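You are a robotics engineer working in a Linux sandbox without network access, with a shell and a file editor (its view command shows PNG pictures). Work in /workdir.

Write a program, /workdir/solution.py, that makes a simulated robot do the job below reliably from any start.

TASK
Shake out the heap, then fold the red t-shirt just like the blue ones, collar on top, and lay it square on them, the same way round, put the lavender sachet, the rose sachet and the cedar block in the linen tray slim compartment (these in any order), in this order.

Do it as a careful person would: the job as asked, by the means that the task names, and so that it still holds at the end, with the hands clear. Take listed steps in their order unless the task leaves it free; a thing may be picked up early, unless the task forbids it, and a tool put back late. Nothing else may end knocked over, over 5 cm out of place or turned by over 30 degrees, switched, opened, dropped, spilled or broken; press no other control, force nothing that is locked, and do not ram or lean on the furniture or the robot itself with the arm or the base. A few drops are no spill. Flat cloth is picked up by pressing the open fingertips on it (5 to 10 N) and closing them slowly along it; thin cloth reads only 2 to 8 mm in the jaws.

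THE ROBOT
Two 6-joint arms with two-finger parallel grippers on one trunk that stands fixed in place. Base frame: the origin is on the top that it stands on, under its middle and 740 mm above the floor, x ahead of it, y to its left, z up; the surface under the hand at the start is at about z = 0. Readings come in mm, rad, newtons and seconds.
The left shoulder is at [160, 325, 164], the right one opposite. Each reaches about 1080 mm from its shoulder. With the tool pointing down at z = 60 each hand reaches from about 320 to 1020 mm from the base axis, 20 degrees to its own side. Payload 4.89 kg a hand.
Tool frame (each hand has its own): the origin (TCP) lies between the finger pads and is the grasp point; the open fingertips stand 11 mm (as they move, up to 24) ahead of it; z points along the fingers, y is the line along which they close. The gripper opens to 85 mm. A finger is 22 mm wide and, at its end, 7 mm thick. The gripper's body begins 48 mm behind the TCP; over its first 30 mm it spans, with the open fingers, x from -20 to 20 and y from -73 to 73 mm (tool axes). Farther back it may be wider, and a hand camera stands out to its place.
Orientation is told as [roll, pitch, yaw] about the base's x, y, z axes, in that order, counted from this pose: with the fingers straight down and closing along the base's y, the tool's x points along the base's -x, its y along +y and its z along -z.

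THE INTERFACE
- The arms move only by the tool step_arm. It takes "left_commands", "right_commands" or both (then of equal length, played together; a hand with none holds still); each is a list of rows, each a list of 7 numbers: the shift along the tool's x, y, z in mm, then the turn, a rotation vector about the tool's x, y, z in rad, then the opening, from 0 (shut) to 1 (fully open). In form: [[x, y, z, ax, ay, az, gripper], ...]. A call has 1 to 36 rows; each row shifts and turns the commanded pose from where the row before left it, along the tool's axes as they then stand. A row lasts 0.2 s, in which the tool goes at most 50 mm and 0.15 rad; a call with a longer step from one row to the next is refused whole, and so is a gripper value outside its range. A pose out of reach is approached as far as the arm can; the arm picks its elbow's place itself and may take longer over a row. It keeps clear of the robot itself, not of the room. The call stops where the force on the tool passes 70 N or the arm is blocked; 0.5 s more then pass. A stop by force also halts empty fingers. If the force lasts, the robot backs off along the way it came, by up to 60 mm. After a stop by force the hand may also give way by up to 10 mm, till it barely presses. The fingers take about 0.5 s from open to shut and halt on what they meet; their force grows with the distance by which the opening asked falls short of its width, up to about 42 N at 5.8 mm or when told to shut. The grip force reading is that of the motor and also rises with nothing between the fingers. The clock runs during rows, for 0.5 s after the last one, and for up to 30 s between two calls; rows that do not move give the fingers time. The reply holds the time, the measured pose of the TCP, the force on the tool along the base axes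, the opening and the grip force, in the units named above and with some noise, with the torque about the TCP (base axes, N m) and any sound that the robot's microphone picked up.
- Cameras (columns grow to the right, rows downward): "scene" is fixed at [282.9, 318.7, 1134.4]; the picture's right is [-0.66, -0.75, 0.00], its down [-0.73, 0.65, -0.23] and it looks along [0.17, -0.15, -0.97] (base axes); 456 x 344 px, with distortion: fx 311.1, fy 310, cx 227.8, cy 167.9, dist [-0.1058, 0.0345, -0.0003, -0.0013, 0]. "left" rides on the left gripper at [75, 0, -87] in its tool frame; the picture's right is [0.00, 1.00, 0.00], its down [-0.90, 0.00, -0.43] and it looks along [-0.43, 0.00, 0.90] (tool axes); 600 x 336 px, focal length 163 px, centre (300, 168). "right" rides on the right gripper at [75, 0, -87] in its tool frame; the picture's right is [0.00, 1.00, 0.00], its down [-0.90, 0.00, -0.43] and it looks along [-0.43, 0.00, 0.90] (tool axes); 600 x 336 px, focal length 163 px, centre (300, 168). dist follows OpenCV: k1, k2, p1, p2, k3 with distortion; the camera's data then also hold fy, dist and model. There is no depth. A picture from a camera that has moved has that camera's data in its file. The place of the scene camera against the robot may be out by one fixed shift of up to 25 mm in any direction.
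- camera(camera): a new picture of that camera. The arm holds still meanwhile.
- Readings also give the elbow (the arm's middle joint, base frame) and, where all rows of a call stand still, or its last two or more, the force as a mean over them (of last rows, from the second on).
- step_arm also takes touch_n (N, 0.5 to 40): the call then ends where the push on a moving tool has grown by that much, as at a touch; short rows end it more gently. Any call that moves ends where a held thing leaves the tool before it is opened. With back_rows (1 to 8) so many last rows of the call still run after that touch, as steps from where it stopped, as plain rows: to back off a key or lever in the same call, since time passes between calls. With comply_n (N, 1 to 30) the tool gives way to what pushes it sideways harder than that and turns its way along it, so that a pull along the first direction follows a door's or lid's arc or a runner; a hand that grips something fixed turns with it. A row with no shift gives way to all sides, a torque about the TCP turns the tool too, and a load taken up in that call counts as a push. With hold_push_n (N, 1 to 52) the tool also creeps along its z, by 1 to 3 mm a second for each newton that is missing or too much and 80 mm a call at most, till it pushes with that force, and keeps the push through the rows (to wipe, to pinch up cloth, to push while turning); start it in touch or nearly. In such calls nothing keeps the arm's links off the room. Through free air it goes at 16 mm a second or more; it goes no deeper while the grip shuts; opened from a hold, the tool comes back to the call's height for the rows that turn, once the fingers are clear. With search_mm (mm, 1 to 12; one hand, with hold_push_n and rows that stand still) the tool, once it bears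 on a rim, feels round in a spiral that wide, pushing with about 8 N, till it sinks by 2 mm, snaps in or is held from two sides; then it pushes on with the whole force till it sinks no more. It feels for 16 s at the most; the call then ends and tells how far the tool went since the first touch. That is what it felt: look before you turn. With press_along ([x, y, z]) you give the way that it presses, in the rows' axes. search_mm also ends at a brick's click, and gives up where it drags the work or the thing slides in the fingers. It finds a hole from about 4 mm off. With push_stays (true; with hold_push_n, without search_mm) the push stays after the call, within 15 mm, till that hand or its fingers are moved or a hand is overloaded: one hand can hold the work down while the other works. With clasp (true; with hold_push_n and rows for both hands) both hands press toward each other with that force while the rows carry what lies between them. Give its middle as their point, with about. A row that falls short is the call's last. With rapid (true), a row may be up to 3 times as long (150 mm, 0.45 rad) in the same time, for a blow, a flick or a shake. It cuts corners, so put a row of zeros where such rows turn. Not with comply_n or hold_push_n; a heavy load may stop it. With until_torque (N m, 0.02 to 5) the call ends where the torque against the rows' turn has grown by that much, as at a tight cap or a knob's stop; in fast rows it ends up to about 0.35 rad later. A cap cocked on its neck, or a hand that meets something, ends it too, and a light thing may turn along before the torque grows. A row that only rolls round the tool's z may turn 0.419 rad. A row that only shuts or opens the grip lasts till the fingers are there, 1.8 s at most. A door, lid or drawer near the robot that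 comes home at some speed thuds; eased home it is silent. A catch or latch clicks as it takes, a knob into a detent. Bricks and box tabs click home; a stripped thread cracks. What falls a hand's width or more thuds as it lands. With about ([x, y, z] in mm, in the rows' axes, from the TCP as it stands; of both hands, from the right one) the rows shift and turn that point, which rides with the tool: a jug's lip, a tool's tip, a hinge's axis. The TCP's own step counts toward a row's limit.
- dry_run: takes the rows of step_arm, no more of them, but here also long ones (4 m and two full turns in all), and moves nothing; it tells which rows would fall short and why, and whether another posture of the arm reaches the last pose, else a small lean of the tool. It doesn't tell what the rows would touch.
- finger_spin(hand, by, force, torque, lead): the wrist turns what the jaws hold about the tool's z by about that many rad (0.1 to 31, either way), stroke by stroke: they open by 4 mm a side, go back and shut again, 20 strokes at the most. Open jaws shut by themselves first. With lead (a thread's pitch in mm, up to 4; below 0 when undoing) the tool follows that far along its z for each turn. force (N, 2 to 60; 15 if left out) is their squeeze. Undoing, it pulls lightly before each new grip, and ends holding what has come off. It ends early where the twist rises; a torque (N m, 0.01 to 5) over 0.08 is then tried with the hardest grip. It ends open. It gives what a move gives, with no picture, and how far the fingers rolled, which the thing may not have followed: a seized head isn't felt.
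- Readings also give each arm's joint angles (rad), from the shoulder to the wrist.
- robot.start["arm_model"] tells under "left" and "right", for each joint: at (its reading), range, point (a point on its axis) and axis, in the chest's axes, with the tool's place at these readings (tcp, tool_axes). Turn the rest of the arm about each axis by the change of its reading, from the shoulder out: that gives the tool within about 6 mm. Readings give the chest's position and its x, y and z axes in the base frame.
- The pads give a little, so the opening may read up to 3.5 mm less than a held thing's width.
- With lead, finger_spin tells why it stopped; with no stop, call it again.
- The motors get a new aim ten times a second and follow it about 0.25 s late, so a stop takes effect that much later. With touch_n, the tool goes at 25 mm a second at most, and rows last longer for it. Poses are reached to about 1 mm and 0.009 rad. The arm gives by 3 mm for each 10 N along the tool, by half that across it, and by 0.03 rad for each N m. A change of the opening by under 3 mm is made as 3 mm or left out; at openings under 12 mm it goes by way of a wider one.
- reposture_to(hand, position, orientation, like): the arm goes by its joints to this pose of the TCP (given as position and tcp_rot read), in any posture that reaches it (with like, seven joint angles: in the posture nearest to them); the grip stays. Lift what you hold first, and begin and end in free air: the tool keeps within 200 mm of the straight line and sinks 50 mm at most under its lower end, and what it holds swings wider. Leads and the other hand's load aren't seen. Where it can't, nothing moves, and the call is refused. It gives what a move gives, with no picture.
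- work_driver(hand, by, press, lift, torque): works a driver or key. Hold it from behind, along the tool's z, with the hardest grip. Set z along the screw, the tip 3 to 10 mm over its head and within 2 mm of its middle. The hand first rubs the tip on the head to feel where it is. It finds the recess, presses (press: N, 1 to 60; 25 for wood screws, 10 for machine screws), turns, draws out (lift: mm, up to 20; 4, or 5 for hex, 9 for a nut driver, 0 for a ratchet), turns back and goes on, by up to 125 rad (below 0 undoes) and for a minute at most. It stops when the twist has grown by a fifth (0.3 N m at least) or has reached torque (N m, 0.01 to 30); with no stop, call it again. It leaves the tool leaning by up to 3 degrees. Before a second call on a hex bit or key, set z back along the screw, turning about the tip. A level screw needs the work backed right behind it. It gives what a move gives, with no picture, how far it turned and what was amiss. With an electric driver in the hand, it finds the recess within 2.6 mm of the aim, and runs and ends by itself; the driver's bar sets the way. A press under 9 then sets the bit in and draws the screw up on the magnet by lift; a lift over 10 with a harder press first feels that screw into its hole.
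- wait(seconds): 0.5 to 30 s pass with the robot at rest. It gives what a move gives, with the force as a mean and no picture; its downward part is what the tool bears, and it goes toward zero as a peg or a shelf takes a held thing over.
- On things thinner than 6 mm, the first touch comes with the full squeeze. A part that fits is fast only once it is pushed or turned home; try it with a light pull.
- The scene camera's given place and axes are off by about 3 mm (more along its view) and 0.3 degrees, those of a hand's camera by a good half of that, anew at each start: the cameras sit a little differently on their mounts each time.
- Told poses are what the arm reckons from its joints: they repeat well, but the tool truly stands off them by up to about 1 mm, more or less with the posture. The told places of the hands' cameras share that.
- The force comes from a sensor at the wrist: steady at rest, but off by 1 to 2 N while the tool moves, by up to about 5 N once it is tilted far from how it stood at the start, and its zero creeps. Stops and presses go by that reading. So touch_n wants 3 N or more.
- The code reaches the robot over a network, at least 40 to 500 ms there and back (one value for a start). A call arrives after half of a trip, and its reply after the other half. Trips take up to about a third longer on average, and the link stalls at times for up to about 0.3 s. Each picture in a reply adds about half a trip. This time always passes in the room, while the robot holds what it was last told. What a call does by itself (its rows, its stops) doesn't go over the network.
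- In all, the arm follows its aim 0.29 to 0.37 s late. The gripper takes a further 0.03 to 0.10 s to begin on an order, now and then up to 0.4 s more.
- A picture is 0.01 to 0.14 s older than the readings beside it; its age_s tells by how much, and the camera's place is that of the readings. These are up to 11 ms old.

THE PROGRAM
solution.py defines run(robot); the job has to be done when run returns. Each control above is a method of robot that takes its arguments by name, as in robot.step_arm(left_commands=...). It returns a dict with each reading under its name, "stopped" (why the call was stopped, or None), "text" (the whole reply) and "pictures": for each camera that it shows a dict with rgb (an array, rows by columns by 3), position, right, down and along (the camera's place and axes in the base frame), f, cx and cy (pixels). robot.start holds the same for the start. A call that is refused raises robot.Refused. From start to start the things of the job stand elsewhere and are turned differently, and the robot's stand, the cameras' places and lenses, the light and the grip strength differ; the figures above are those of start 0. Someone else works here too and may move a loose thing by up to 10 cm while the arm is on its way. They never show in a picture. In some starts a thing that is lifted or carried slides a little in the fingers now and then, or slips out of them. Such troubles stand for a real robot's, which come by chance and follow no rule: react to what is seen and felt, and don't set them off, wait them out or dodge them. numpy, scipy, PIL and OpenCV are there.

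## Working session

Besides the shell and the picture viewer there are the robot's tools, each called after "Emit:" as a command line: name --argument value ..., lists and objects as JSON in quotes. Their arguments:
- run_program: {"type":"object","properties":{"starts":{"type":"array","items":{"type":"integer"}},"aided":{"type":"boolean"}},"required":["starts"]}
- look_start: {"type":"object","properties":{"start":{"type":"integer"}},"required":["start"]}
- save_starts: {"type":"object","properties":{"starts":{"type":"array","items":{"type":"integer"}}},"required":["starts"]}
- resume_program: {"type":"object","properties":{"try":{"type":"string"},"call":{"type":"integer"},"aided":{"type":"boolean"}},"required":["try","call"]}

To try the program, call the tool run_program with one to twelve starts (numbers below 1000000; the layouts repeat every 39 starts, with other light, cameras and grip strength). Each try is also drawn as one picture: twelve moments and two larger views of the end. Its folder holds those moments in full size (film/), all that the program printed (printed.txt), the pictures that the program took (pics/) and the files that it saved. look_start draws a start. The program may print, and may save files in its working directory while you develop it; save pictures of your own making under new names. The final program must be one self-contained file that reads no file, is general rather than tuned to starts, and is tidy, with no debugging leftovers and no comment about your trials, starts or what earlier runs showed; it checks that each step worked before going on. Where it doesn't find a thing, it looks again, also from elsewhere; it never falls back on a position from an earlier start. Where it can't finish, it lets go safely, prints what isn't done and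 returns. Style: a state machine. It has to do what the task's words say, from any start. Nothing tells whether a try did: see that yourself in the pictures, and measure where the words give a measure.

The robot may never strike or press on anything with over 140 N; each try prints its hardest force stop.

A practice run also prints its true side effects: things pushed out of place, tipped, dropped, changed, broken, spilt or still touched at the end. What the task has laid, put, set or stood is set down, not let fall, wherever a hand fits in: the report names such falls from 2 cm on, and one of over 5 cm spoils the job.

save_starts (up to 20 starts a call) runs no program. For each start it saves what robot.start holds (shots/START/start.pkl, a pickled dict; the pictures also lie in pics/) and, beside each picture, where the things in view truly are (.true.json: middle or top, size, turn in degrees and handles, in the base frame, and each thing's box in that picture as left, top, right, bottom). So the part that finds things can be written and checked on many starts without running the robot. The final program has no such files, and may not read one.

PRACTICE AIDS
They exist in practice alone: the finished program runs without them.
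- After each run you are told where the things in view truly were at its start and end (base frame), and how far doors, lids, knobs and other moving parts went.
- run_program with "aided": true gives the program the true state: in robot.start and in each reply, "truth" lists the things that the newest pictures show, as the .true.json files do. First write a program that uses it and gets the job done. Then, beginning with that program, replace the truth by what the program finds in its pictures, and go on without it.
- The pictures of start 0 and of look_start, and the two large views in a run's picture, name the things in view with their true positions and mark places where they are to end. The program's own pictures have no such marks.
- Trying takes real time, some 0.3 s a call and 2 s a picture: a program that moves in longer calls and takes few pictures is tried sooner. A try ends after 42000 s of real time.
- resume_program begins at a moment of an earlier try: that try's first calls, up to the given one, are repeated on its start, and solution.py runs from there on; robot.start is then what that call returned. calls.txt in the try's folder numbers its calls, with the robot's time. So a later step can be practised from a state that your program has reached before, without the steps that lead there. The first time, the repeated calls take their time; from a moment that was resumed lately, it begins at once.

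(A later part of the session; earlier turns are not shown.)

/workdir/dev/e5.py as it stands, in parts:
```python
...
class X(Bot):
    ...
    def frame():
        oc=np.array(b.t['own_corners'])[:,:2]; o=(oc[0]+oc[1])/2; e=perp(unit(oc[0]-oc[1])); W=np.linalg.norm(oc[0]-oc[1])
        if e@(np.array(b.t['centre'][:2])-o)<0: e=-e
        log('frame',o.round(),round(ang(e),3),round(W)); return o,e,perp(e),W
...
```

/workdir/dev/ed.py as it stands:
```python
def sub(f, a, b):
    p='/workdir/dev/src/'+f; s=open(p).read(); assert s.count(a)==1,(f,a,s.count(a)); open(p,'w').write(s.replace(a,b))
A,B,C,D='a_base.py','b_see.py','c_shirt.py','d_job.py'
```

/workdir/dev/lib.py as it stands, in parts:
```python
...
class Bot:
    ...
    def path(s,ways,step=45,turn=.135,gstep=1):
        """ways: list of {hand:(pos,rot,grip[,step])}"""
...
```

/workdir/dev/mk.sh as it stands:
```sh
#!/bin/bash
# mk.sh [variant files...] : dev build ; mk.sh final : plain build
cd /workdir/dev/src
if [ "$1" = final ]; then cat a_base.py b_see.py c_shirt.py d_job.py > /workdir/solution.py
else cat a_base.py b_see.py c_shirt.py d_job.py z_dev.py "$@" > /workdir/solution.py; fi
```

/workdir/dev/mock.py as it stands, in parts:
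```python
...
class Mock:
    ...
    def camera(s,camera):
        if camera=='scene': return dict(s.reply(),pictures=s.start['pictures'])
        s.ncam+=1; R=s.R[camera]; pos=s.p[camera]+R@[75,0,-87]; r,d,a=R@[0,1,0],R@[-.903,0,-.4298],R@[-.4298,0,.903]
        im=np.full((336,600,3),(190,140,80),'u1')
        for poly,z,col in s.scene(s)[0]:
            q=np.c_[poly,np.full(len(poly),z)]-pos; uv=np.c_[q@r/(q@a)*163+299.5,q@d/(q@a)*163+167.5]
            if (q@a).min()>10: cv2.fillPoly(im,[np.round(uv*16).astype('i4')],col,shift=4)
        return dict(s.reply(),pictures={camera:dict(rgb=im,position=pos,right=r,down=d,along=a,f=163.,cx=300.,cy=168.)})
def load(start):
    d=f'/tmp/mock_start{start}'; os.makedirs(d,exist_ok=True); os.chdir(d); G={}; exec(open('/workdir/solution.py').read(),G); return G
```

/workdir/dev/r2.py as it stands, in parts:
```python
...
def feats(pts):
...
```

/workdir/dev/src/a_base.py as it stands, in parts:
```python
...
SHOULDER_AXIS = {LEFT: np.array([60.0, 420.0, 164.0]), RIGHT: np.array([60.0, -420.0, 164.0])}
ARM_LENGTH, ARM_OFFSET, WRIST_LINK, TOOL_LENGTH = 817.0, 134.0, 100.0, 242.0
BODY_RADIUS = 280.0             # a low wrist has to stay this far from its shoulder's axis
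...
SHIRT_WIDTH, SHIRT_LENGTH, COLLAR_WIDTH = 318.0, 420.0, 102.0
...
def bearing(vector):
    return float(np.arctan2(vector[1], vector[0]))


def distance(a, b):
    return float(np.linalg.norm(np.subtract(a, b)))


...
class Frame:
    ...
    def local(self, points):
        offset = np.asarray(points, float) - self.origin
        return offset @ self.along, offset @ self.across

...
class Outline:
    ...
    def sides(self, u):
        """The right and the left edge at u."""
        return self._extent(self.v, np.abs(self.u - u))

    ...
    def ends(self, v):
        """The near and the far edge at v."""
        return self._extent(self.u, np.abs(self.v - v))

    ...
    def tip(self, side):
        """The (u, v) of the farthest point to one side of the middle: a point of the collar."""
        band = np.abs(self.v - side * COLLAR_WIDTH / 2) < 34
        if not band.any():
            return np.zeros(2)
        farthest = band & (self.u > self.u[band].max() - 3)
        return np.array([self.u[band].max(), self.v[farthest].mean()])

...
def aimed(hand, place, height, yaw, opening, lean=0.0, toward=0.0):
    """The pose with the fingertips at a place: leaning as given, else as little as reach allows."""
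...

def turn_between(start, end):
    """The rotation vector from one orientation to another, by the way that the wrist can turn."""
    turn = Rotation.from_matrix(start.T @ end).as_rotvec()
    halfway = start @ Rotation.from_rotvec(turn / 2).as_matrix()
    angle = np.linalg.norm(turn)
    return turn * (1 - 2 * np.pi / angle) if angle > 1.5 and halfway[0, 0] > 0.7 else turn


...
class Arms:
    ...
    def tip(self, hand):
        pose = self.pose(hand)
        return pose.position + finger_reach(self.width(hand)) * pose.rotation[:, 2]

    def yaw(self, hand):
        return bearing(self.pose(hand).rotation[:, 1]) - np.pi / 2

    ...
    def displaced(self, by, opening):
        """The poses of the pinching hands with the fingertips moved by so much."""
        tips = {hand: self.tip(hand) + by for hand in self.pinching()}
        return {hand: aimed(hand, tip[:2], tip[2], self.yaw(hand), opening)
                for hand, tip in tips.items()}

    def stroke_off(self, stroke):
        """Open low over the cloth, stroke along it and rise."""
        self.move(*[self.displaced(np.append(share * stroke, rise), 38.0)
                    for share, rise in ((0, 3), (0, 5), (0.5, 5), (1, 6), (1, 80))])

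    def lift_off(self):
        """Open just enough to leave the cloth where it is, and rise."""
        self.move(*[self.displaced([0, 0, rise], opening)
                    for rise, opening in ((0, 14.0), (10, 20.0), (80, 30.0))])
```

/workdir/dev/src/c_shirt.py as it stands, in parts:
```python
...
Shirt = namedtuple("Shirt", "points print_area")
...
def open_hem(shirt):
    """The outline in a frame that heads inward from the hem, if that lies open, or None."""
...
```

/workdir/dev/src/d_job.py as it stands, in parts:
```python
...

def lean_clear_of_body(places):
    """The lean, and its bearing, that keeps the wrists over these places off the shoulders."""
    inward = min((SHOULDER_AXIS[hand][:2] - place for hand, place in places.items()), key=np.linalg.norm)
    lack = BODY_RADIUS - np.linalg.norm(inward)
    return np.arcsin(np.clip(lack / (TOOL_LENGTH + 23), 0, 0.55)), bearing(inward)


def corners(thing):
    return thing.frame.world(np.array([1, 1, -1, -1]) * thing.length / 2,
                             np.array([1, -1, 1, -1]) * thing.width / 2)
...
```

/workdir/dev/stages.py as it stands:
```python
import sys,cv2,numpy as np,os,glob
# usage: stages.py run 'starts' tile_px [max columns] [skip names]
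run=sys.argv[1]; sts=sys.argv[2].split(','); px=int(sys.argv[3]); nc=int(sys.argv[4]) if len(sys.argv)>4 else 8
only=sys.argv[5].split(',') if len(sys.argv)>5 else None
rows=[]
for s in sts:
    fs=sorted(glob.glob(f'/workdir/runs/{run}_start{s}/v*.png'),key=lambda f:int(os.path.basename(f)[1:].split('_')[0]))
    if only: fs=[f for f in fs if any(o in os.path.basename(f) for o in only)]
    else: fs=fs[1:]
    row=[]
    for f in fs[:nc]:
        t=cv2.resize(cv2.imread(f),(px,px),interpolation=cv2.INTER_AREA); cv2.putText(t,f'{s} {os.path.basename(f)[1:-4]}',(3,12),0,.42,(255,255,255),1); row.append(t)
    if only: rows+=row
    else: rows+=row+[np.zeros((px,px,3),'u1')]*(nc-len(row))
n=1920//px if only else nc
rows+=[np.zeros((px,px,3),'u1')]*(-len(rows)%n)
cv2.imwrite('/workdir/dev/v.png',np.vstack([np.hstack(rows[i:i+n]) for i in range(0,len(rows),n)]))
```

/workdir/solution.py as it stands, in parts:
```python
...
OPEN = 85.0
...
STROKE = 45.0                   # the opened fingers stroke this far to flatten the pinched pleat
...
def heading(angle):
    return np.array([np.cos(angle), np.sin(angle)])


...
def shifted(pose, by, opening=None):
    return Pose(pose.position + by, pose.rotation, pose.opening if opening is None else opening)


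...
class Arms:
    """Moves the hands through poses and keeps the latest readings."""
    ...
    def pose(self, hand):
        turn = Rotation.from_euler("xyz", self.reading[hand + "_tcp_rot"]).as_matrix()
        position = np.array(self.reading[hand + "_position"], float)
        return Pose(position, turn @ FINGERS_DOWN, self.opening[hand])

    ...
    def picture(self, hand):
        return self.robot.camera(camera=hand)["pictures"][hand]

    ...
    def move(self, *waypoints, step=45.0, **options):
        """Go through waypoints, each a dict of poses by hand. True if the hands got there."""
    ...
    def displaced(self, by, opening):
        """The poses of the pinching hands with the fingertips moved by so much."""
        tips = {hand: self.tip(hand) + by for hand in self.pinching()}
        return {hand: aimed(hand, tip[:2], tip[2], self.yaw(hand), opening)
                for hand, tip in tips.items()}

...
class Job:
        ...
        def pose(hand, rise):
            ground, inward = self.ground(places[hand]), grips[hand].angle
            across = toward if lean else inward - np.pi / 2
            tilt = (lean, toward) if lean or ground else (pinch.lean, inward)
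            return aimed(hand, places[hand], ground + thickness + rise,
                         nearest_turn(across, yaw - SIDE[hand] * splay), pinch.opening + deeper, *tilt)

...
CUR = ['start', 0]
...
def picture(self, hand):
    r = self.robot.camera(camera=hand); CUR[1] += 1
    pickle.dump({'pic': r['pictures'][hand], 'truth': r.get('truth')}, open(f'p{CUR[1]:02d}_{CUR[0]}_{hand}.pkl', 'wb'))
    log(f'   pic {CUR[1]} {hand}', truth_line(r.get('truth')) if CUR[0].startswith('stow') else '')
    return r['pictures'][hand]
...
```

```bash
cd /workdir; cat > dev/r4.py <<'EOF'
import sys;sys.path.insert(0,'/workdir/dev');from r2 import *
import itertools
from collections import Counter
DS=pickle.load(open('/workdir/dev/ds.pkl','rb'))
def hemf(e):
    h=open_hem(Shirt(e['pts'],0))
    if not h: return None
    ok=np.abs(h.frame.local(e['oc'][:2,:2])[0]).max()<45
    S=np.array([h.sides(u) for u in(25,60,100,140)]);W=np.ptp(S,axis=1)-SHIRT_WIDTH;ends=np.array([h.ends(v)[0] for v in np.arange(-120,121,20)])
    return ok,np.round(W).astype(int).tolist(),'mid',np.round(S.mean(1)).astype(int).tolist(),'bow',round(np.abs(ends).max()),'len',round(h.length),'A',round(cv2.contourArea(e['pts'].astype('f4'))/1000)
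for k,e in enumerate(E):
    f=hemf(e)
    if f: print(k,*f)
N=[hemf(e) for e in DS if e['k']=='spread' and e['n']==8];N=[n for n in N if n]
print(len(N),'W',np.min([n[1] for n in N],0),np.max([n[1] for n in N],0),'mid',np.abs([n[3] for n in N]).max(0),'bow',max(n[5] for n in N),'len',min(n[7] for n in N),'A',min(n[9] for n in N))
EOF
python3 dev/r4.py
cat > dev/r5.py <<'EOF'
import sys;sys.path.insert(0,'/workdir/dev');from r2 import *
import itertools
from collections import Counter
D=[]
for k,e in enumerate(E):
    F,A=feats(e['pts']);pts=e['pts']
    if A<55000: continue
    hull=cv2.convexHull(pts.astype('f4'));dep=np.array([cv2.pointPolygonTest(hull,tuple(map(float,p)),True) for p in pts]);L=[]
    for i,f in F:
        p=pts[i];d=np.linalg.norm(np.vstack([e['oc'],e['neck']])[:,:2]-p,axis=1);L.append((p,f,'hhSSn'[d.argmin()] if d.min()<75 else '-',dep,np.linalg.norm(pts-p,axis=1)))
    D.append((k,L,A))
res=[]
for wd in(0,.02,.05,.1,.2):
  for name,fn in [(f'lin{a}',lambda x,a=a:(x[3]*np.clip(1-x[4]/a,0,1)).max()*2) for a in(200,250,300,400)]+[(f'cut{a}',lambda x,a=a:x[3][x[4]<a].max()) for a in(110,120,130,140,150,160)]+[(f'mean{a}',lambda x,a=a:3*x[3][x[4]<a].mean()) for a in(130,150,180,210)]:
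    for mind in(200,300,350):
        c=Counter();o=[]
        for k,L,A in D:
            sc={id(x):fn(x) for x in L}
            a,b=max(itertools.combinations(L,2),key=lambda q:(min(distance(q[0][0],q[1][0]),mind),wd*distance(q[0][0],q[1][0])+sum(sc[id(x)] for x in q)))
            t=''.join(sorted(a[2]+b[2]));c[t]+=1
            if t!='SS' and sum(l[2]=='S' for l in L)>1:o.append(f'{k}{t}')
        res.append((c['SS'],wd,name,mind,' '.join(o)))
for r in sorted(res,key=lambda r:-r[0])[:16]:print(r)
EOF
python3 dev/r5.py
```

```text
2 False [-12, 23, 43, -38] mid [-28, -51, -104, -165] bow 12 len 203 A 47
4 True [-8, -14, -20, -28] mid [3, 6, 8, 9] bow 11 len 336 A 97
5 True [-39, -28, -29, -17] mid [2, 13, 31, 34] bow 12 len 419 A 129
6 True [-8, -2, 0, 2] mid [-3, -7, -7, -7] bow 7 len 277 A 91
9 True [-23, -22, -22, -26] mid [2, 5, 7, 9] bow 5 len 425 A 107
10 True [-2, -2, -6, -18] mid [1, -1, -4, -4] bow 22 len 340 A 98
11 True [-12, -16, -23, -17] mid [4, 2, -3, 3] bow 11 len 415 A 126
14 False [1, 19, 3, 21] mid [11, 24, 53, 54] bow 22 len 456 A 124
19 False [-22, -9, 3, 4] mid [-3, -19, -40, -58] bow 16 len 320 A 80
20 False [39, 19, -37, -96] mid [-1, -10, -33, -45] bow 25 len 329 A 83
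22 True [-10, -8, -10, -8] mid [0, -2, -4, -4] bow 12 len 383 A 123
25 True [-2, 4, 4, 4] mid [4, 5, 5, 5] bow 8 len 306 A 103
27 False [-22, -8, -34, -6] mid [7, 18, 45, 45] bow 16 len 400 A 106
28 False [0, -6, -13, 3] mid [-4, -13, -48, -45] bow 31 len 428 A 112
29 False [-22, 5, -21, 8] mid [-42, -64, -93, -92] bow 281 len 433 A 119
30 True [-10, -16, -18, -26] mid [-1, -3, -3, 0] bow 18 len 331 A 102
34 True [-13, -15, -23, 51] mid [2, 7, 11, 55] bow 19 len 387 A 118
35 True [-4, -4, -8, -18] mid [3, 4, 3, 5] bow 7 len 423 A 116
36 True [-12, -9, -12, -16] mid [-2, -3, -4, -6] bow 11 len 405 A 109
37 True [-8, -12, -16, -18] mid [4, 3, 3, 1] bow 6 len 426 A 116
38 True [-6, -8, -10, -14] mid [-1, -3, -7, -12] bow 5 len 380 A 108
40 False [8, -3, -7, -11] mid [-5, 3, 11, 18] bow 22 len 289 A 74
43 False [-14, 10, 8, 38] mid [17, 38, 69, 76] bow 17 len 352 A 91
50 True [-40, -38, -40, -52] mid [1, -2, -7, -14] bow 14 len 334 A 85
51 True [-18, -16, -12, -8] mid [3, 3, 5, 4] bow 14 len 306 A 89
53 True [12, 1, -35, -74] mid [-8, -25, -51, -74] bow 21 len 332 A 65
56 False [-37, -27, -23, -16] mid [24, 52, 83, 106] bow 27 len 436 A 83
57 False [2, -4, 4, 32] mid [13, 37, 54, 57] bow 10 len 432 A 121
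58 True [-10, -6, -2, -2] mid [3, 0, -4, -7] bow 17 len 412 A 127
41 W [-24 -18 -10 -86] [ 0  5  7 29] mid [  9  17  31 115] bow 24 len 232 A 54
(28, 0.02, 'cut120', 300, '9Sh 33Sh 36Sh 38Sh')
(28, 0.02, 'cut120', 350, '9Sh 36Sh 38Sh 53Sh')
(28, 0.02, 'cut130', 350, '9Sh 36Sh 38-h 53Sh')
(28, 0.05, 'cut120', 300, '9Sh 33Sh 36Sh 38Sh')
(28, 0.05, 'cut120', 350, '9Sh 36Sh 38Sh 53Sh')
(27, 0, 'lin200', 350, '9Sh 36Sh 38Sh 42Sh 53Sh')
(27, 0, 'cut120', 350, '9Sh 36Sh 38Sh 42Sh 53Sh')
(27, 0, 'cut130', 350, '9Sh 36Sh 38-h 42Sh 53Sh')
(27, 0, 'cut140', 350, '9Sh 36Sh 38-h 42Sh 53Sh')
(27, 0.02, 'lin200', 350, '9Sh 36Sh 38Sh 42Sh 53Sh')
(27, 0.02, 'cut110', 350, '9Sh 36Sh 38Sh 53Sh 58Sh')
(27, 0.02, 'cut140', 350, '9Sh 34Sh 36Sh 38-h 53Sh')
(27, 0.02, 'cut150', 350, '9Sh 34Sh 36Sh 38-h 53Sh')
(27, 0.05, 'lin200', 350, '9Sh 36Sh 38Sh 42Sh 53Sh')
(27, 0.05, 'cut110', 300, '9Sh 33Sh 36Sh 38Sh 58Sh')
(27, 0.05, 'cut110', 350, '9Sh 36Sh 38Sh 53Sh 58Sh')
```

```bash
cd /workdir; python3 dev/stages.py 015 112,113,115,116,117,118,122,123 320 6 stack,square_up; for s in 118 115 117; do sed -n '/== stack/,/== stow/p' runs/015_start$s/log.txt | grep -A1 "hold_push\|n12 \|n5 \|n7 \|folded_packet\|overhang" | grep -v "^--\|pic" | cut -c1-150; echo; done
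```

```text
  t340.2 R8305 n12  l[490,270,289] F[1,-1,0] w85.3 g0.2 r[499,-249,290] F[0,0,0] w85.3 g0.1  
       oc[[766,-164,2],[773,-139,2],[637,-121,21],[627,-151,20]] n[749,-146,1] 0.25 z40.0
   folded_packet ang 177.3 o[668,-153] tips[[111,51],[109,-32]] sides[[-67,75],[-88,87],[-87,88],[-86,84],[-86,88]] len 222
  t345.8 R8321 n4  l[586,-84,112] F[0,-1,0] w47.6 g0.1 r[573,-212,112] F[0,0,0] w48.4 g0.0  
  t353.5 R8524 n7 hold_push_n l[590,-85,8] F[2,-2,10] w8.4 g23.8 r[578,-214,7] F[1,-1,12] w8.4 g26.1  
       oc[[751,-171,2],[759,-138,2],[630,-121,18],[620,-153,16]] n[741,-150,2] 0.22 z39.0
  t355.7 R8590 n7  l[733,-93,276] F[0,0,-1] w8.1 g21.3 r[722,-221,276] F[0,0,0] w7.2 g21.1  
       oc[[729,-195,96],[744,-118,100],[737,-127,230],[733,-156,218]] n[719,-138,106] 0.08 z307.0
  t362.8 R8787 n12  l[566,373,63] F[-1,-1,5] w8.1 g21.9 r[563,244,64] F[-2,0,4] w7.2 g22.7  
       oc[[408,265,58],[422,358,53],[541,339,58],[516,308,61]] n[418,331,53] 0.21 z96.0
  t368.2 R8872 n12  l[488,269,311] F[1,0,0] w84.7 g0.1 r[500,-249,292] F[0,0,0] w85.3 g0.1  
       oc[[408,265,58],[422,358,53],[541,339,63],[515,308,61]] n[417,331,52] 0.24 z91.0
   folded_packet ang 357.5 o[508,306] tips[[109,50],[105,-26]] sides[[-84,72],[-92,93],[-88,86],[-82,84],[-87,87]] len 217
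   overhang [-27,19,-3,-1] size 217 182 pile 216 184 turn -1.7
  t371.8 R8882 n12  l[598,367,158] F[0,0,0] w48.1 g0.1 r[584,237,156] F[0,0,0] w48.1 g0.1  
       oc[[408,265,58],[422,358,53],[541,339,63],[515,308,61]] n[417,331,52] 0.24 z91.0
  t382.9 R9241 n7 hold_push_n l[599,367,55] F[-2,-1,9] w8.4 g17.2 r[586,237,55] F[0,1,9] w7.5 g10.7  
       oc[[410,263,58],[424,359,53],[546,338,64],[518,309,59]] n[428,328,54] 0.23 z84.0
  t389.7 R9389 n12  l[562,373,62] F[0,0,2] w8.1 g15.7 r[560,245,61] F[-1,0,1] w7.2 g9.1  
       oc[[373,271,54],[382,334,67],[503,346,64],[481,309,59]] n[389,318,73] 0.24 z87.0
  t394.8 R9446 n12  l[489,268,310] F[0,0,0] w85.3 g0.1 r[497,-249,291] F[0,0,0] w85.3 g0.0  
       oc[[373,271,54],[381,334,67],[502,346,65],[481,309,60]] n[388,318,72] 0.26 z84.0
   folded_packet ang 364.2 o[479,306] tips[[111,68],[99,-53]] sides[[-86,79],[-93,96],[-92,91],[-84,87],[-82,84]] len 221
   overhang [1,-17,7,-3] size 221 189 pile 216 184 turn 5.0
   collar offset 1

   folded_packet ang 179.1 o[651,-135] tips[[108,50],[107,-44]] sides[[-85,71],[-88,88],[-87,87],[-86,84],[-84,84]] len 217
  t164.9 R4826 n4  l[566,-69,111] F[0,0,0] w48.3 g0.1 r[561,-198,112] F[0,-1,0] w48.7 g0.0  
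  t176.3 R5609 n7 hold_push_n l[570,-70,7] F[2,-1,9] w8.0 g21.0 r[567,-198,7] F[1,0,10] w7.6 g34.2  
       oc[[743,-160,4],[744,-110,4],[639,-95,13],[627,-184,20]] n[737,-138,2] 0.23 z34.0
  t178.7 R5820 n7  l[710,-72,272] F[1,0,0] w7.6 g18.6 r[706,-199,273] F[0,0,-1] w7.1 g32.4  
       oc[[719,-182,92],[717,-80,88],[712,-92,187],[723,-188,205]] n[700,-143,91] 0.08 z299.0
  t185.8 R6516 n12  l[580,517,63] F[0,-2,2] w7.6 g18.4 r[619,392,64] F[-3,-1,4] w7.1 g32.6  
       oc[[463,357,61],[425,457,57],[512,467,59],[563,388,56]] n[448,385,57] 0.23 z90.0
   folded_packet ang 20.7 o[536,428] tips[[109,47],[111,-32]] sides[[-90,82],[-100,105],[-95,94],[-83,87],[-87,86]] len 221
   overhang [-11,3,15,1] size 221 196 pile 220 185 turn 2.6
  t197.3 R6654 n15  l[595,520,160] F[0,0,1] w47.7 g0.0 r[639,398,159] F[-1,-2,0] w47.2 g0.0  
  t207.9 R7031 n7 hold_push_n l[595,520,55] F[0,0,9] w7.6 g18.0 r[645,404,58] F[-2,-3,9] w6.7 g12.4  
       oc[[469,356,62],[425,457,59],[515,468,59],[569,390,57]] n[460,387,60] 0.25 z84.0
  t214.6 R7237 n12  l[580,518,61] F[-1,-1,2] w6.7 g15.0 r[620,393,62] F[-2,-1,0] w6.3 g12.2  
       oc[[431,345,52],[401,445,58],[493,470,59],[524,374,62]] n[432,398,61] 0.25 z85.0
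   folded_packet ang 19.2 o[518,427] tips[[108,57],[103,-63]] sides[[-95,91],[-99,101],[-96,96],[-88,88],[-84,86]] len 217
   overhang [3,-19,7,3] size 217 200 pile 220 185 turn 1.1
   collar offset -2

  t175.8 R4589 n12  l[452,308,291] F[1,0,1] w85.2 g0.1 r[500,-251,290] F[0,0,0] w84.8 g0.0  
       oc[[770,-145,2],[755,-99,6],[653,-94,17],[634,-203,17]] n[741,-134,3] 0.25 z49.0
   folded_packet ang 181.2 o[660,-131] tips[[110,51],[109,-50]] sides[[-64,70],[-89,87],[-90,92],[-90,91],[-86,86]] len 221
  t182.9 R4608 n4  l[568,-68,112] F[1,0,1] w48.0 g0.0 r[570,-198,113] F[0,0,0] w48.0 g0.0  
  t196.4 R5451 n7 hold_push_n l[572,-68,6] F[1,-1,10] w8.8 g13.3 r[575,-197,7] F[0,0,10] w8.4 g17.3  
       oc[[757,-150,2],[748,-99,4],[645,-93,16],[627,-204,14]] n[735,-134,2] 0.23 z37.0
  t198.8 R5696 n7  l[712,-65,276] F[0,-1,0] w8.4 g12.8 r[717,-193,276] F[0,1,-1] w8.0 g17.0  
       oc[[721,-164,88],[721,-95,101],[719,-89,197],[728,-201,215]] n[702,-130,101] 0.08 z308.0
  t206.2 R6382 n12  l[491,429,62] F[0,-2,3] w8.8 g13.5 r[529,304,62] F[-2,1,4] w8.4 g18.5  
       oc[[355,277,60],[352,355,60],[420,378,58],[480,281,55]] n[355,313,62] 0.22 z93.0
   folded_packet ang 17.5 o[446,346] tips[[110,65],[102,-76]] sides[[-91,79],[-91,93],[-92,90],[-86,88],[-87,87]] len 219
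   overhang [-16,4,-2,-2] size 219 182 pile 218 186 turn 0.6
   collar offset -2
```

View /workdir/dev/v.png

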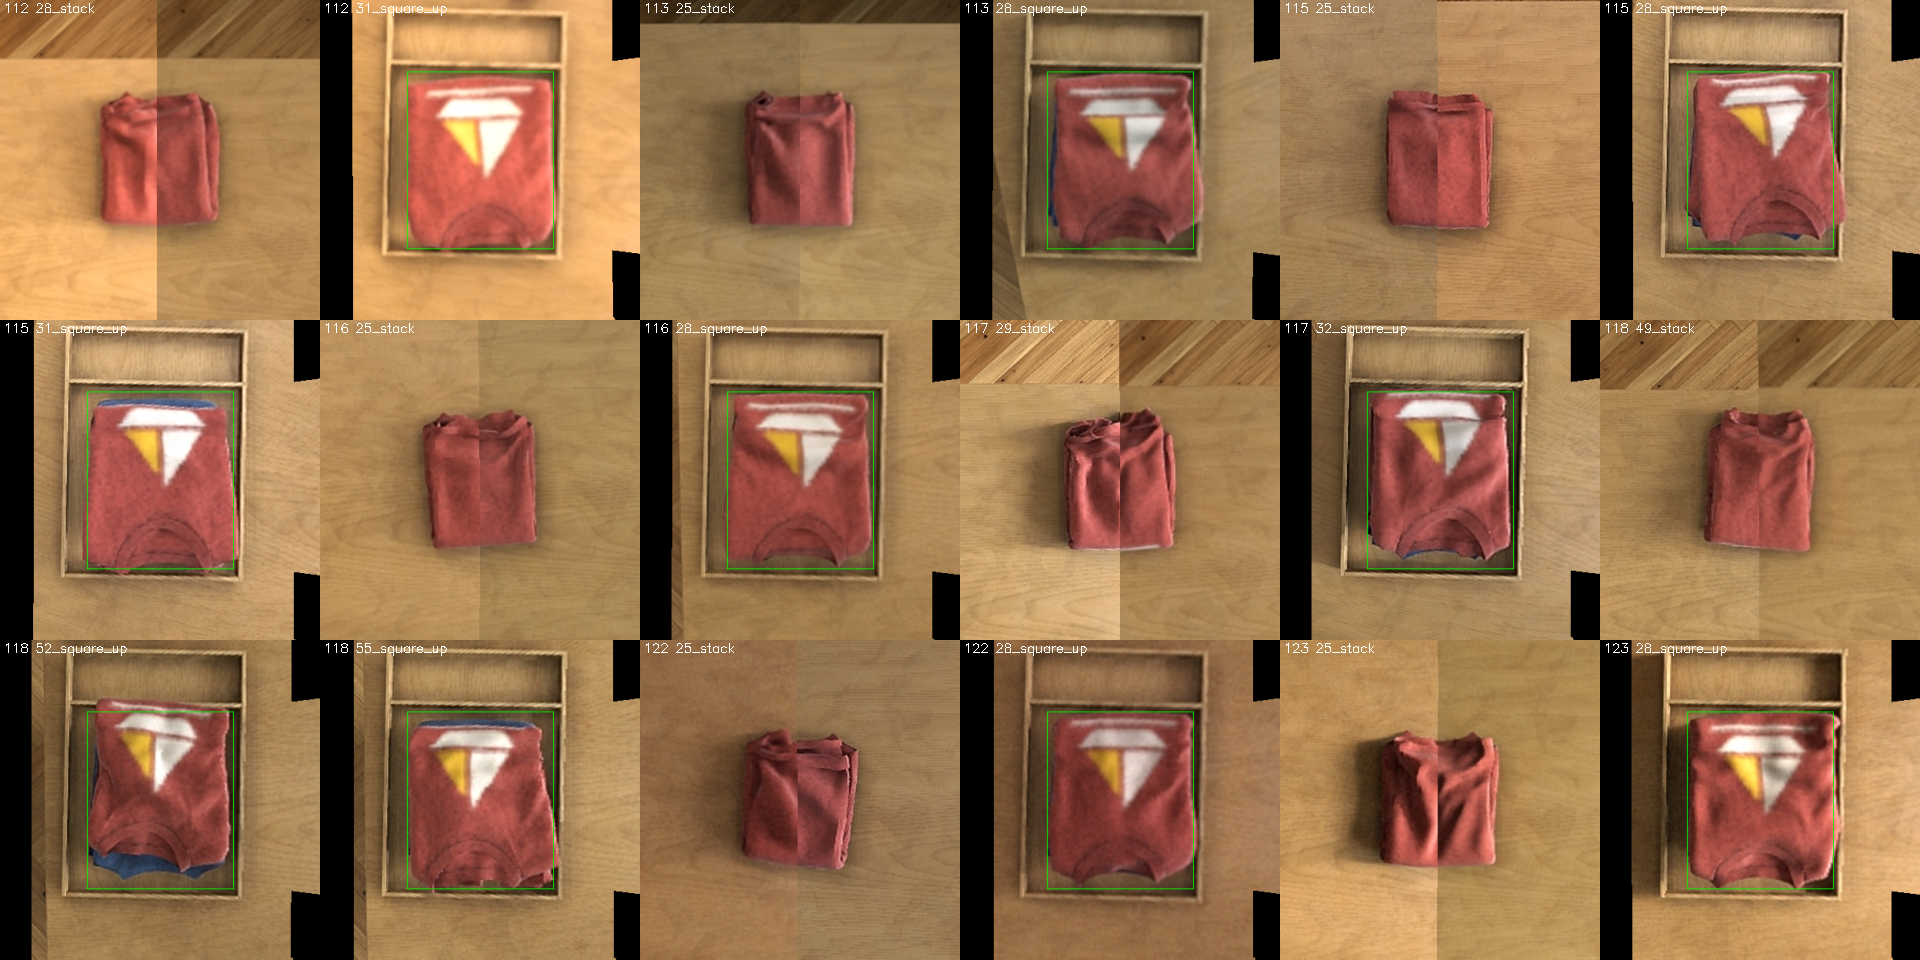

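```bash
cd /workdir; awk '$2>120 && $2<138' runs/015_start150/calls.txt; for d in runs/01[245]_start*; do awk -v d=${d##*start} '/== fold_hem/{f=1} /== stack/{f=0} f&&/hold_push/&&/ l\[/&&/ r\[/{printf "%s:%s,%s ", d,$7,$11; exit}' $d/log.txt; done; echo
cat > dev/src/x_hook.py <<'EOF'
def run(robot):
    arms = Arms(robot); arms.opening = {h: 0 for h in HANDS}; CUR[0] = 'hook'
    def look(tag):
        for h in HANDS: cv2.imwrite(f'h_{tag}_{h}.png', arms.picture(h)['rgb'][:, :, ::-1])
    look('0')
    stroke = STROKE * heading(0.0)
    W = [arms.displaced(np.append(share * stroke, rise), 38.0) for share, rise in ((0, 3), (0, 5), (0.5, 5), (1, 6), (1, 80))]
    arms.move(*W); look('1')
    cv2.imwrite('h_scene.png', robot.camera(camera='scene')['pictures']['scene']['rgb'][:, :, ::-1])
    arms.move({h: shifted(arms.pose(h), 0, OPEN) for h in HANDS}); look('2')
    arms.move({h: shifted(arms.pose(h), [0, 0, 40], OPEN) for h in HANDS}); look('3')
EOF
dev/mk.sh x_hook.py; python3 -c "import ast;ast.parse(open('solution.py').read())"
```

```text
55 121.3 s step_arm
56 121.3 s camera
57 121.4 s camera
58 122.8 s step_arm
59 127.5 s step_arm
60 131.2 s step_arm
61 133.3 s step_arm
62 136.7 s step_arm
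63 136.8 s camera
90:w7.8,w3.3 91:w3.5,w4.5 92:w8.9,w8.5 93:w2.8,w4.0 94:w2.6,w2.3 95:w8.0,w7.2 96:w6.7,w2.9 97:w8.2,w6.6 102:w6.7,w3.1 103:w4.2,w3.4 104:w8.5,w3.2 105:w2.0,w3.2 106:w3.2,w2.8 107:w2.5,w8.4 108:w7.5,w5.1 109:w1.4,w8.3 110:w4.0,w2.5 111:w6.2,w2.3 114:w2.9,w2.9 129:w6.5,w8.2 112:w3.6,w2.7 113:w2.3,w3.2 115:w2.1,w2.1 116:w8.5,w5.5 117:w1.6,w7.2 118:w4.1,w7.5 119:w3.0,w3.0 121:w8.3,w8.0 122:w2.7,w2.4 123:w2.9,w3.1 150:w3.1,w5.5 
```

Emit:
resume_program --try "015_start150" --call 60 --aided true

```text
start 150: the program ran to its end; ended at 136 s after 12 calls; force stops 0; side effects: none; picture: runs/016_start150/film.png
truly, at the start (base frame, mm): red t-shirt middle [392.0, 64.0, 32.0], its own corners (two of the hem, then the upper outer ends) [[470.0, 76.0, 1.0], [399.0, 61.0, 1.0], [333.0, 157.0, 1.0], [454.0, -7.0, 1.0]], the middle of its top edge [306.0, 78.0, 5.0], 21% lying open; lavender sachet middle [884.0, 316.0, 10.0], turned 136.0 degrees; linen tray slim compartment top [765.0, 432.0, 6.0], turned 81.0 degrees; rose sachet middle [877.0, 442.0, 10.0], turned -176.0 degrees; cedar block middle [921.0, 582.0, 10.0], turned -53.0 degrees; folded blue t-shirt middle [588.0, 455.0, 37.0], turned 82.0 degrees; folded blue t-shirt middle [591.0, 470.0, 16.0], turned 79.0 degrees; linen tray middle [628.0, 454.0, 11.0], turned 81.0 degrees
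truly, at the end (base frame, mm): red t-shirt middle [640.0, -146.0, 13.0], its own corners (two of the hem, then the upper outer ends) [[753.0, -189.0, 1.0], [749.0, -82.0, 3.0], [659.0, -89.0, 11.0], [643.0, -217.0, 9.0]], the middle of its top edge [742.0, -150.0, 2.0], 28% lying open; lavender sachet middle [884.0, 316.0, 10.0], turned 136.0 degrees; linen tray slim compartment top [765.0, 432.0, 6.0], turned 81.0 degrees; rose sachet middle [877.0, 442.0, 10.0], turned -176.0 degrees; cedar block middle [921.0, 582.0, 10.0], turned -53.0 degrees
```

```bash
cd /workdir; cut -c1-200 runs/016_start150/log.txt; python3 - <<'EOF'
import cv2,numpy as np
d='/workdir/runs/016_start150/'
R=[np.hstack([cv2.imread(d+f'h_{t}_{h}.png')[100:,70:530] for t in '0123']) for h in('left','right')]
cv2.imwrite('/workdir/dev/v.png',np.vstack(R))
EOF
```

```text
   pic 1 left 
   pic 2 right 
  t133.4 R1797 n6  l[761,-82,103] F[-1,0,-1] w37.8 g0.2 r[758,-213,106] F[0,0,-1] w37.8 g0.1  
       oc[[753,-190,2],[759,-79,40],[662,-89,15],[643,-217,9]] n[742,-150,2] 0.26 z113.0
   pic 3 left 
   pic 4 right 
  t135.0 R1824 n1  l[761,-82,115] F[0,0,-1] w85.0 g0.1 r[758,-213,117] F[0,0,-1] w85.0 g0.1  
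       oc[[753,-189,1],[749,-82,3],[659,-89,11],[643,-217,9]] n[742,-150,2] 0.28 z39.0
   pic 5 left 
   pic 6 right 
  t136.2 R1830 n1  l[761,-82,155] F[0,0,-1] w85.0 g0.1 r[758,-212,157] F[0,0,0] w85.0 g0.0  
       oc[[753,-189,1],[749,-82,3],[659,-89,11],[643,-217,9]] n[742,-150,2] 0.28 z39.0
   pic 7 left 
   pic 8 right 
```

View /workdir/dev/v.png

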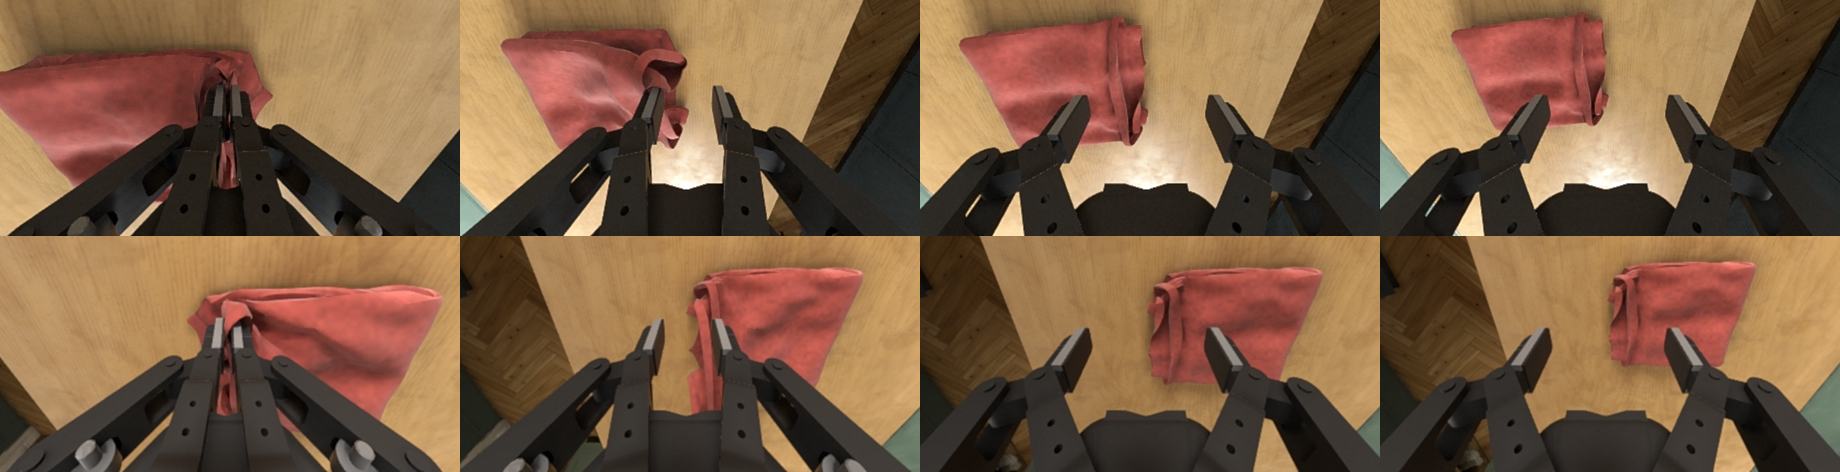

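```bash
cd /workdir; cat > /tmp/e.py <<'EOF'
import sys; sys.path.insert(0,'/workdir/dev')
from ed import *
sub(A,'''        """Open low over the cloth, stroke along it and rise."""
        self.move(*[self.displaced(np.append(share * stroke, rise), 38.0)
                    for share, rise in ((0, 3), (0, 5), (0.5, 5), (1, 6), (1, 80))])

    def lift_off(self):
        """Open just enough to leave the cloth where it is, and rise."""
        self.move(*[self.displaced([0, 0, rise], opening)
                    for rise, opening in ((0, 14.0), (10, 20.0), (80, 30.0))])''',
'''        """Open low over the cloth, stroke along it and rise."""
        self.move(*[self.displaced(np.append(share * stroke, rise), 38.0)
                    for share, rise in ((0, 3), (0, 5), (0.5, 5), (1, 6), (1, 45))],
                  *self._shedding(stroke))

    def lift_off(self):
        """Open just enough to leave the cloth where it is, and rise."""
        self.move(*[self.displaced([0, 0, rise], opening)
                    for rise, opening in ((0, 14.0), (10, 20.0), (45, 30.0))],
                  *self._shedding((0, 0)))

    def _shedding(self, offset):
        """Waypoints that fling the fingers open, so that no cloth stays hanging on one."""
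        return [self.displaced(np.append(offset, rise), OPEN) for rise in (60, 90)]''')
sub(D,'''def lean_clear_of_body(places):
    """The lean, and its bearing, that keeps the wrists over these places off the shoulders."""
    inward = min((SHOULDER_AXIS[hand][:2] - place for hand, place in places.items()), key=np.linalg.norm)
    lack = BODY_RADIUS - np.linalg.norm(inward)
    return np.arcsin(np.clip(lack / (TOOL_LENGTH + 23), 0, 0.55)), bearing(inward)


''','')
sub(A,'''def turn_between(start, end):''','''def lean_clear_of_body(places):
    """The lean, and its bearing, that keeps the wrists over these places off the shoulders."""
    inward = min(((SHOULDER_AXIS[hand][:2] - place[:2]) for hand, place in places.items()),
                 key=np.linalg.norm)
    lack = BODY_RADIUS - np.linalg.norm(inward)
    return np.arcsin(np.clip(lack / (TOOL_LENGTH + 23), 0, 0.55)), bearing(inward)


def turn_between(start, end):''')
sub(A,'''        return {hand: aimed(hand, tip[:2], tip[2], self.yaw(hand), opening)
''','''        return {hand: aimed(hand, tip[:2], tip[2], self.yaw(hand), opening, *lean_clear_of_body(tips))
''')
EOF
python3 /tmp/e.py
cat > dev/src/x_hook.py <<'EOF'
def run(robot):
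    arms = Arms(robot); arms.opening = {h: 0 for h in HANDS}; CUR[0] = 'hook'
    arms.stroke_off(STROKE * heading(0.0))
    for h in HANDS: cv2.imwrite(f'h_0_{h}.png', arms.picture(h)['rgb'][:, :, ::-1])
EOF
dev/mk.sh x_hook.py
```

```text
(no output)
```

Emit:
resume_program --try "015_start150" --call 60 --aided true

```text
start 150: the program ran to its end; ended at 134 s after 3 calls; force stops 0; side effects: none; picture: runs/017_start150/film.png
truly, at the start (base frame, mm): red t-shirt middle [392.0, 64.0, 32.0], its own corners (two of the hem, then the upper outer ends) [[470.0, 76.0, 1.0], [399.0, 61.0, 1.0], [333.0, 157.0, 1.0], [454.0, -7.0, 1.0]], the middle of its top edge [306.0, 78.0, 5.0], 21% lying open; lavender sachet middle [884.0, 316.0, 10.0], turned 136.0 degrees; linen tray slim compartment top [765.0, 432.0, 6.0], turned 81.0 degrees; rose sachet middle [877.0, 442.0, 10.0], turned -176.0 degrees; cedar block middle [921.0, 582.0, 10.0], turned -53.0 degrees; folded blue t-shirt middle [588.0, 455.0, 37.0], turned 82.0 degrees; folded blue t-shirt middle [591.0, 470.0, 16.0], turned 79.0 degrees; linen tray middle [628.0, 454.0, 11.0], turned 81.0 degrees
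truly, at the end (base frame, mm): red t-shirt middle [637.0, -149.0, 14.0], its own corners (two of the hem, then the upper outer ends) [[750.0, -189.0, 2.0], [744.0, -107.0, 6.0], [660.0, -89.0, 12.0], [643.0, -217.0, 9.0]], the middle of its top edge [741.0, -151.0, 2.0], 26% lying open; lavender sachet middle [884.0, 316.0, 10.0], turned 136.0 degrees; linen tray slim compartment top [765.0, 432.0, 6.0], turned 81.0 degrees; rose sachet middle [877.0, 442.0, 10.0], turned -176.0 degrees; cedar block middle [921.0, 582.0, 10.0], turned -53.0 degrees
```

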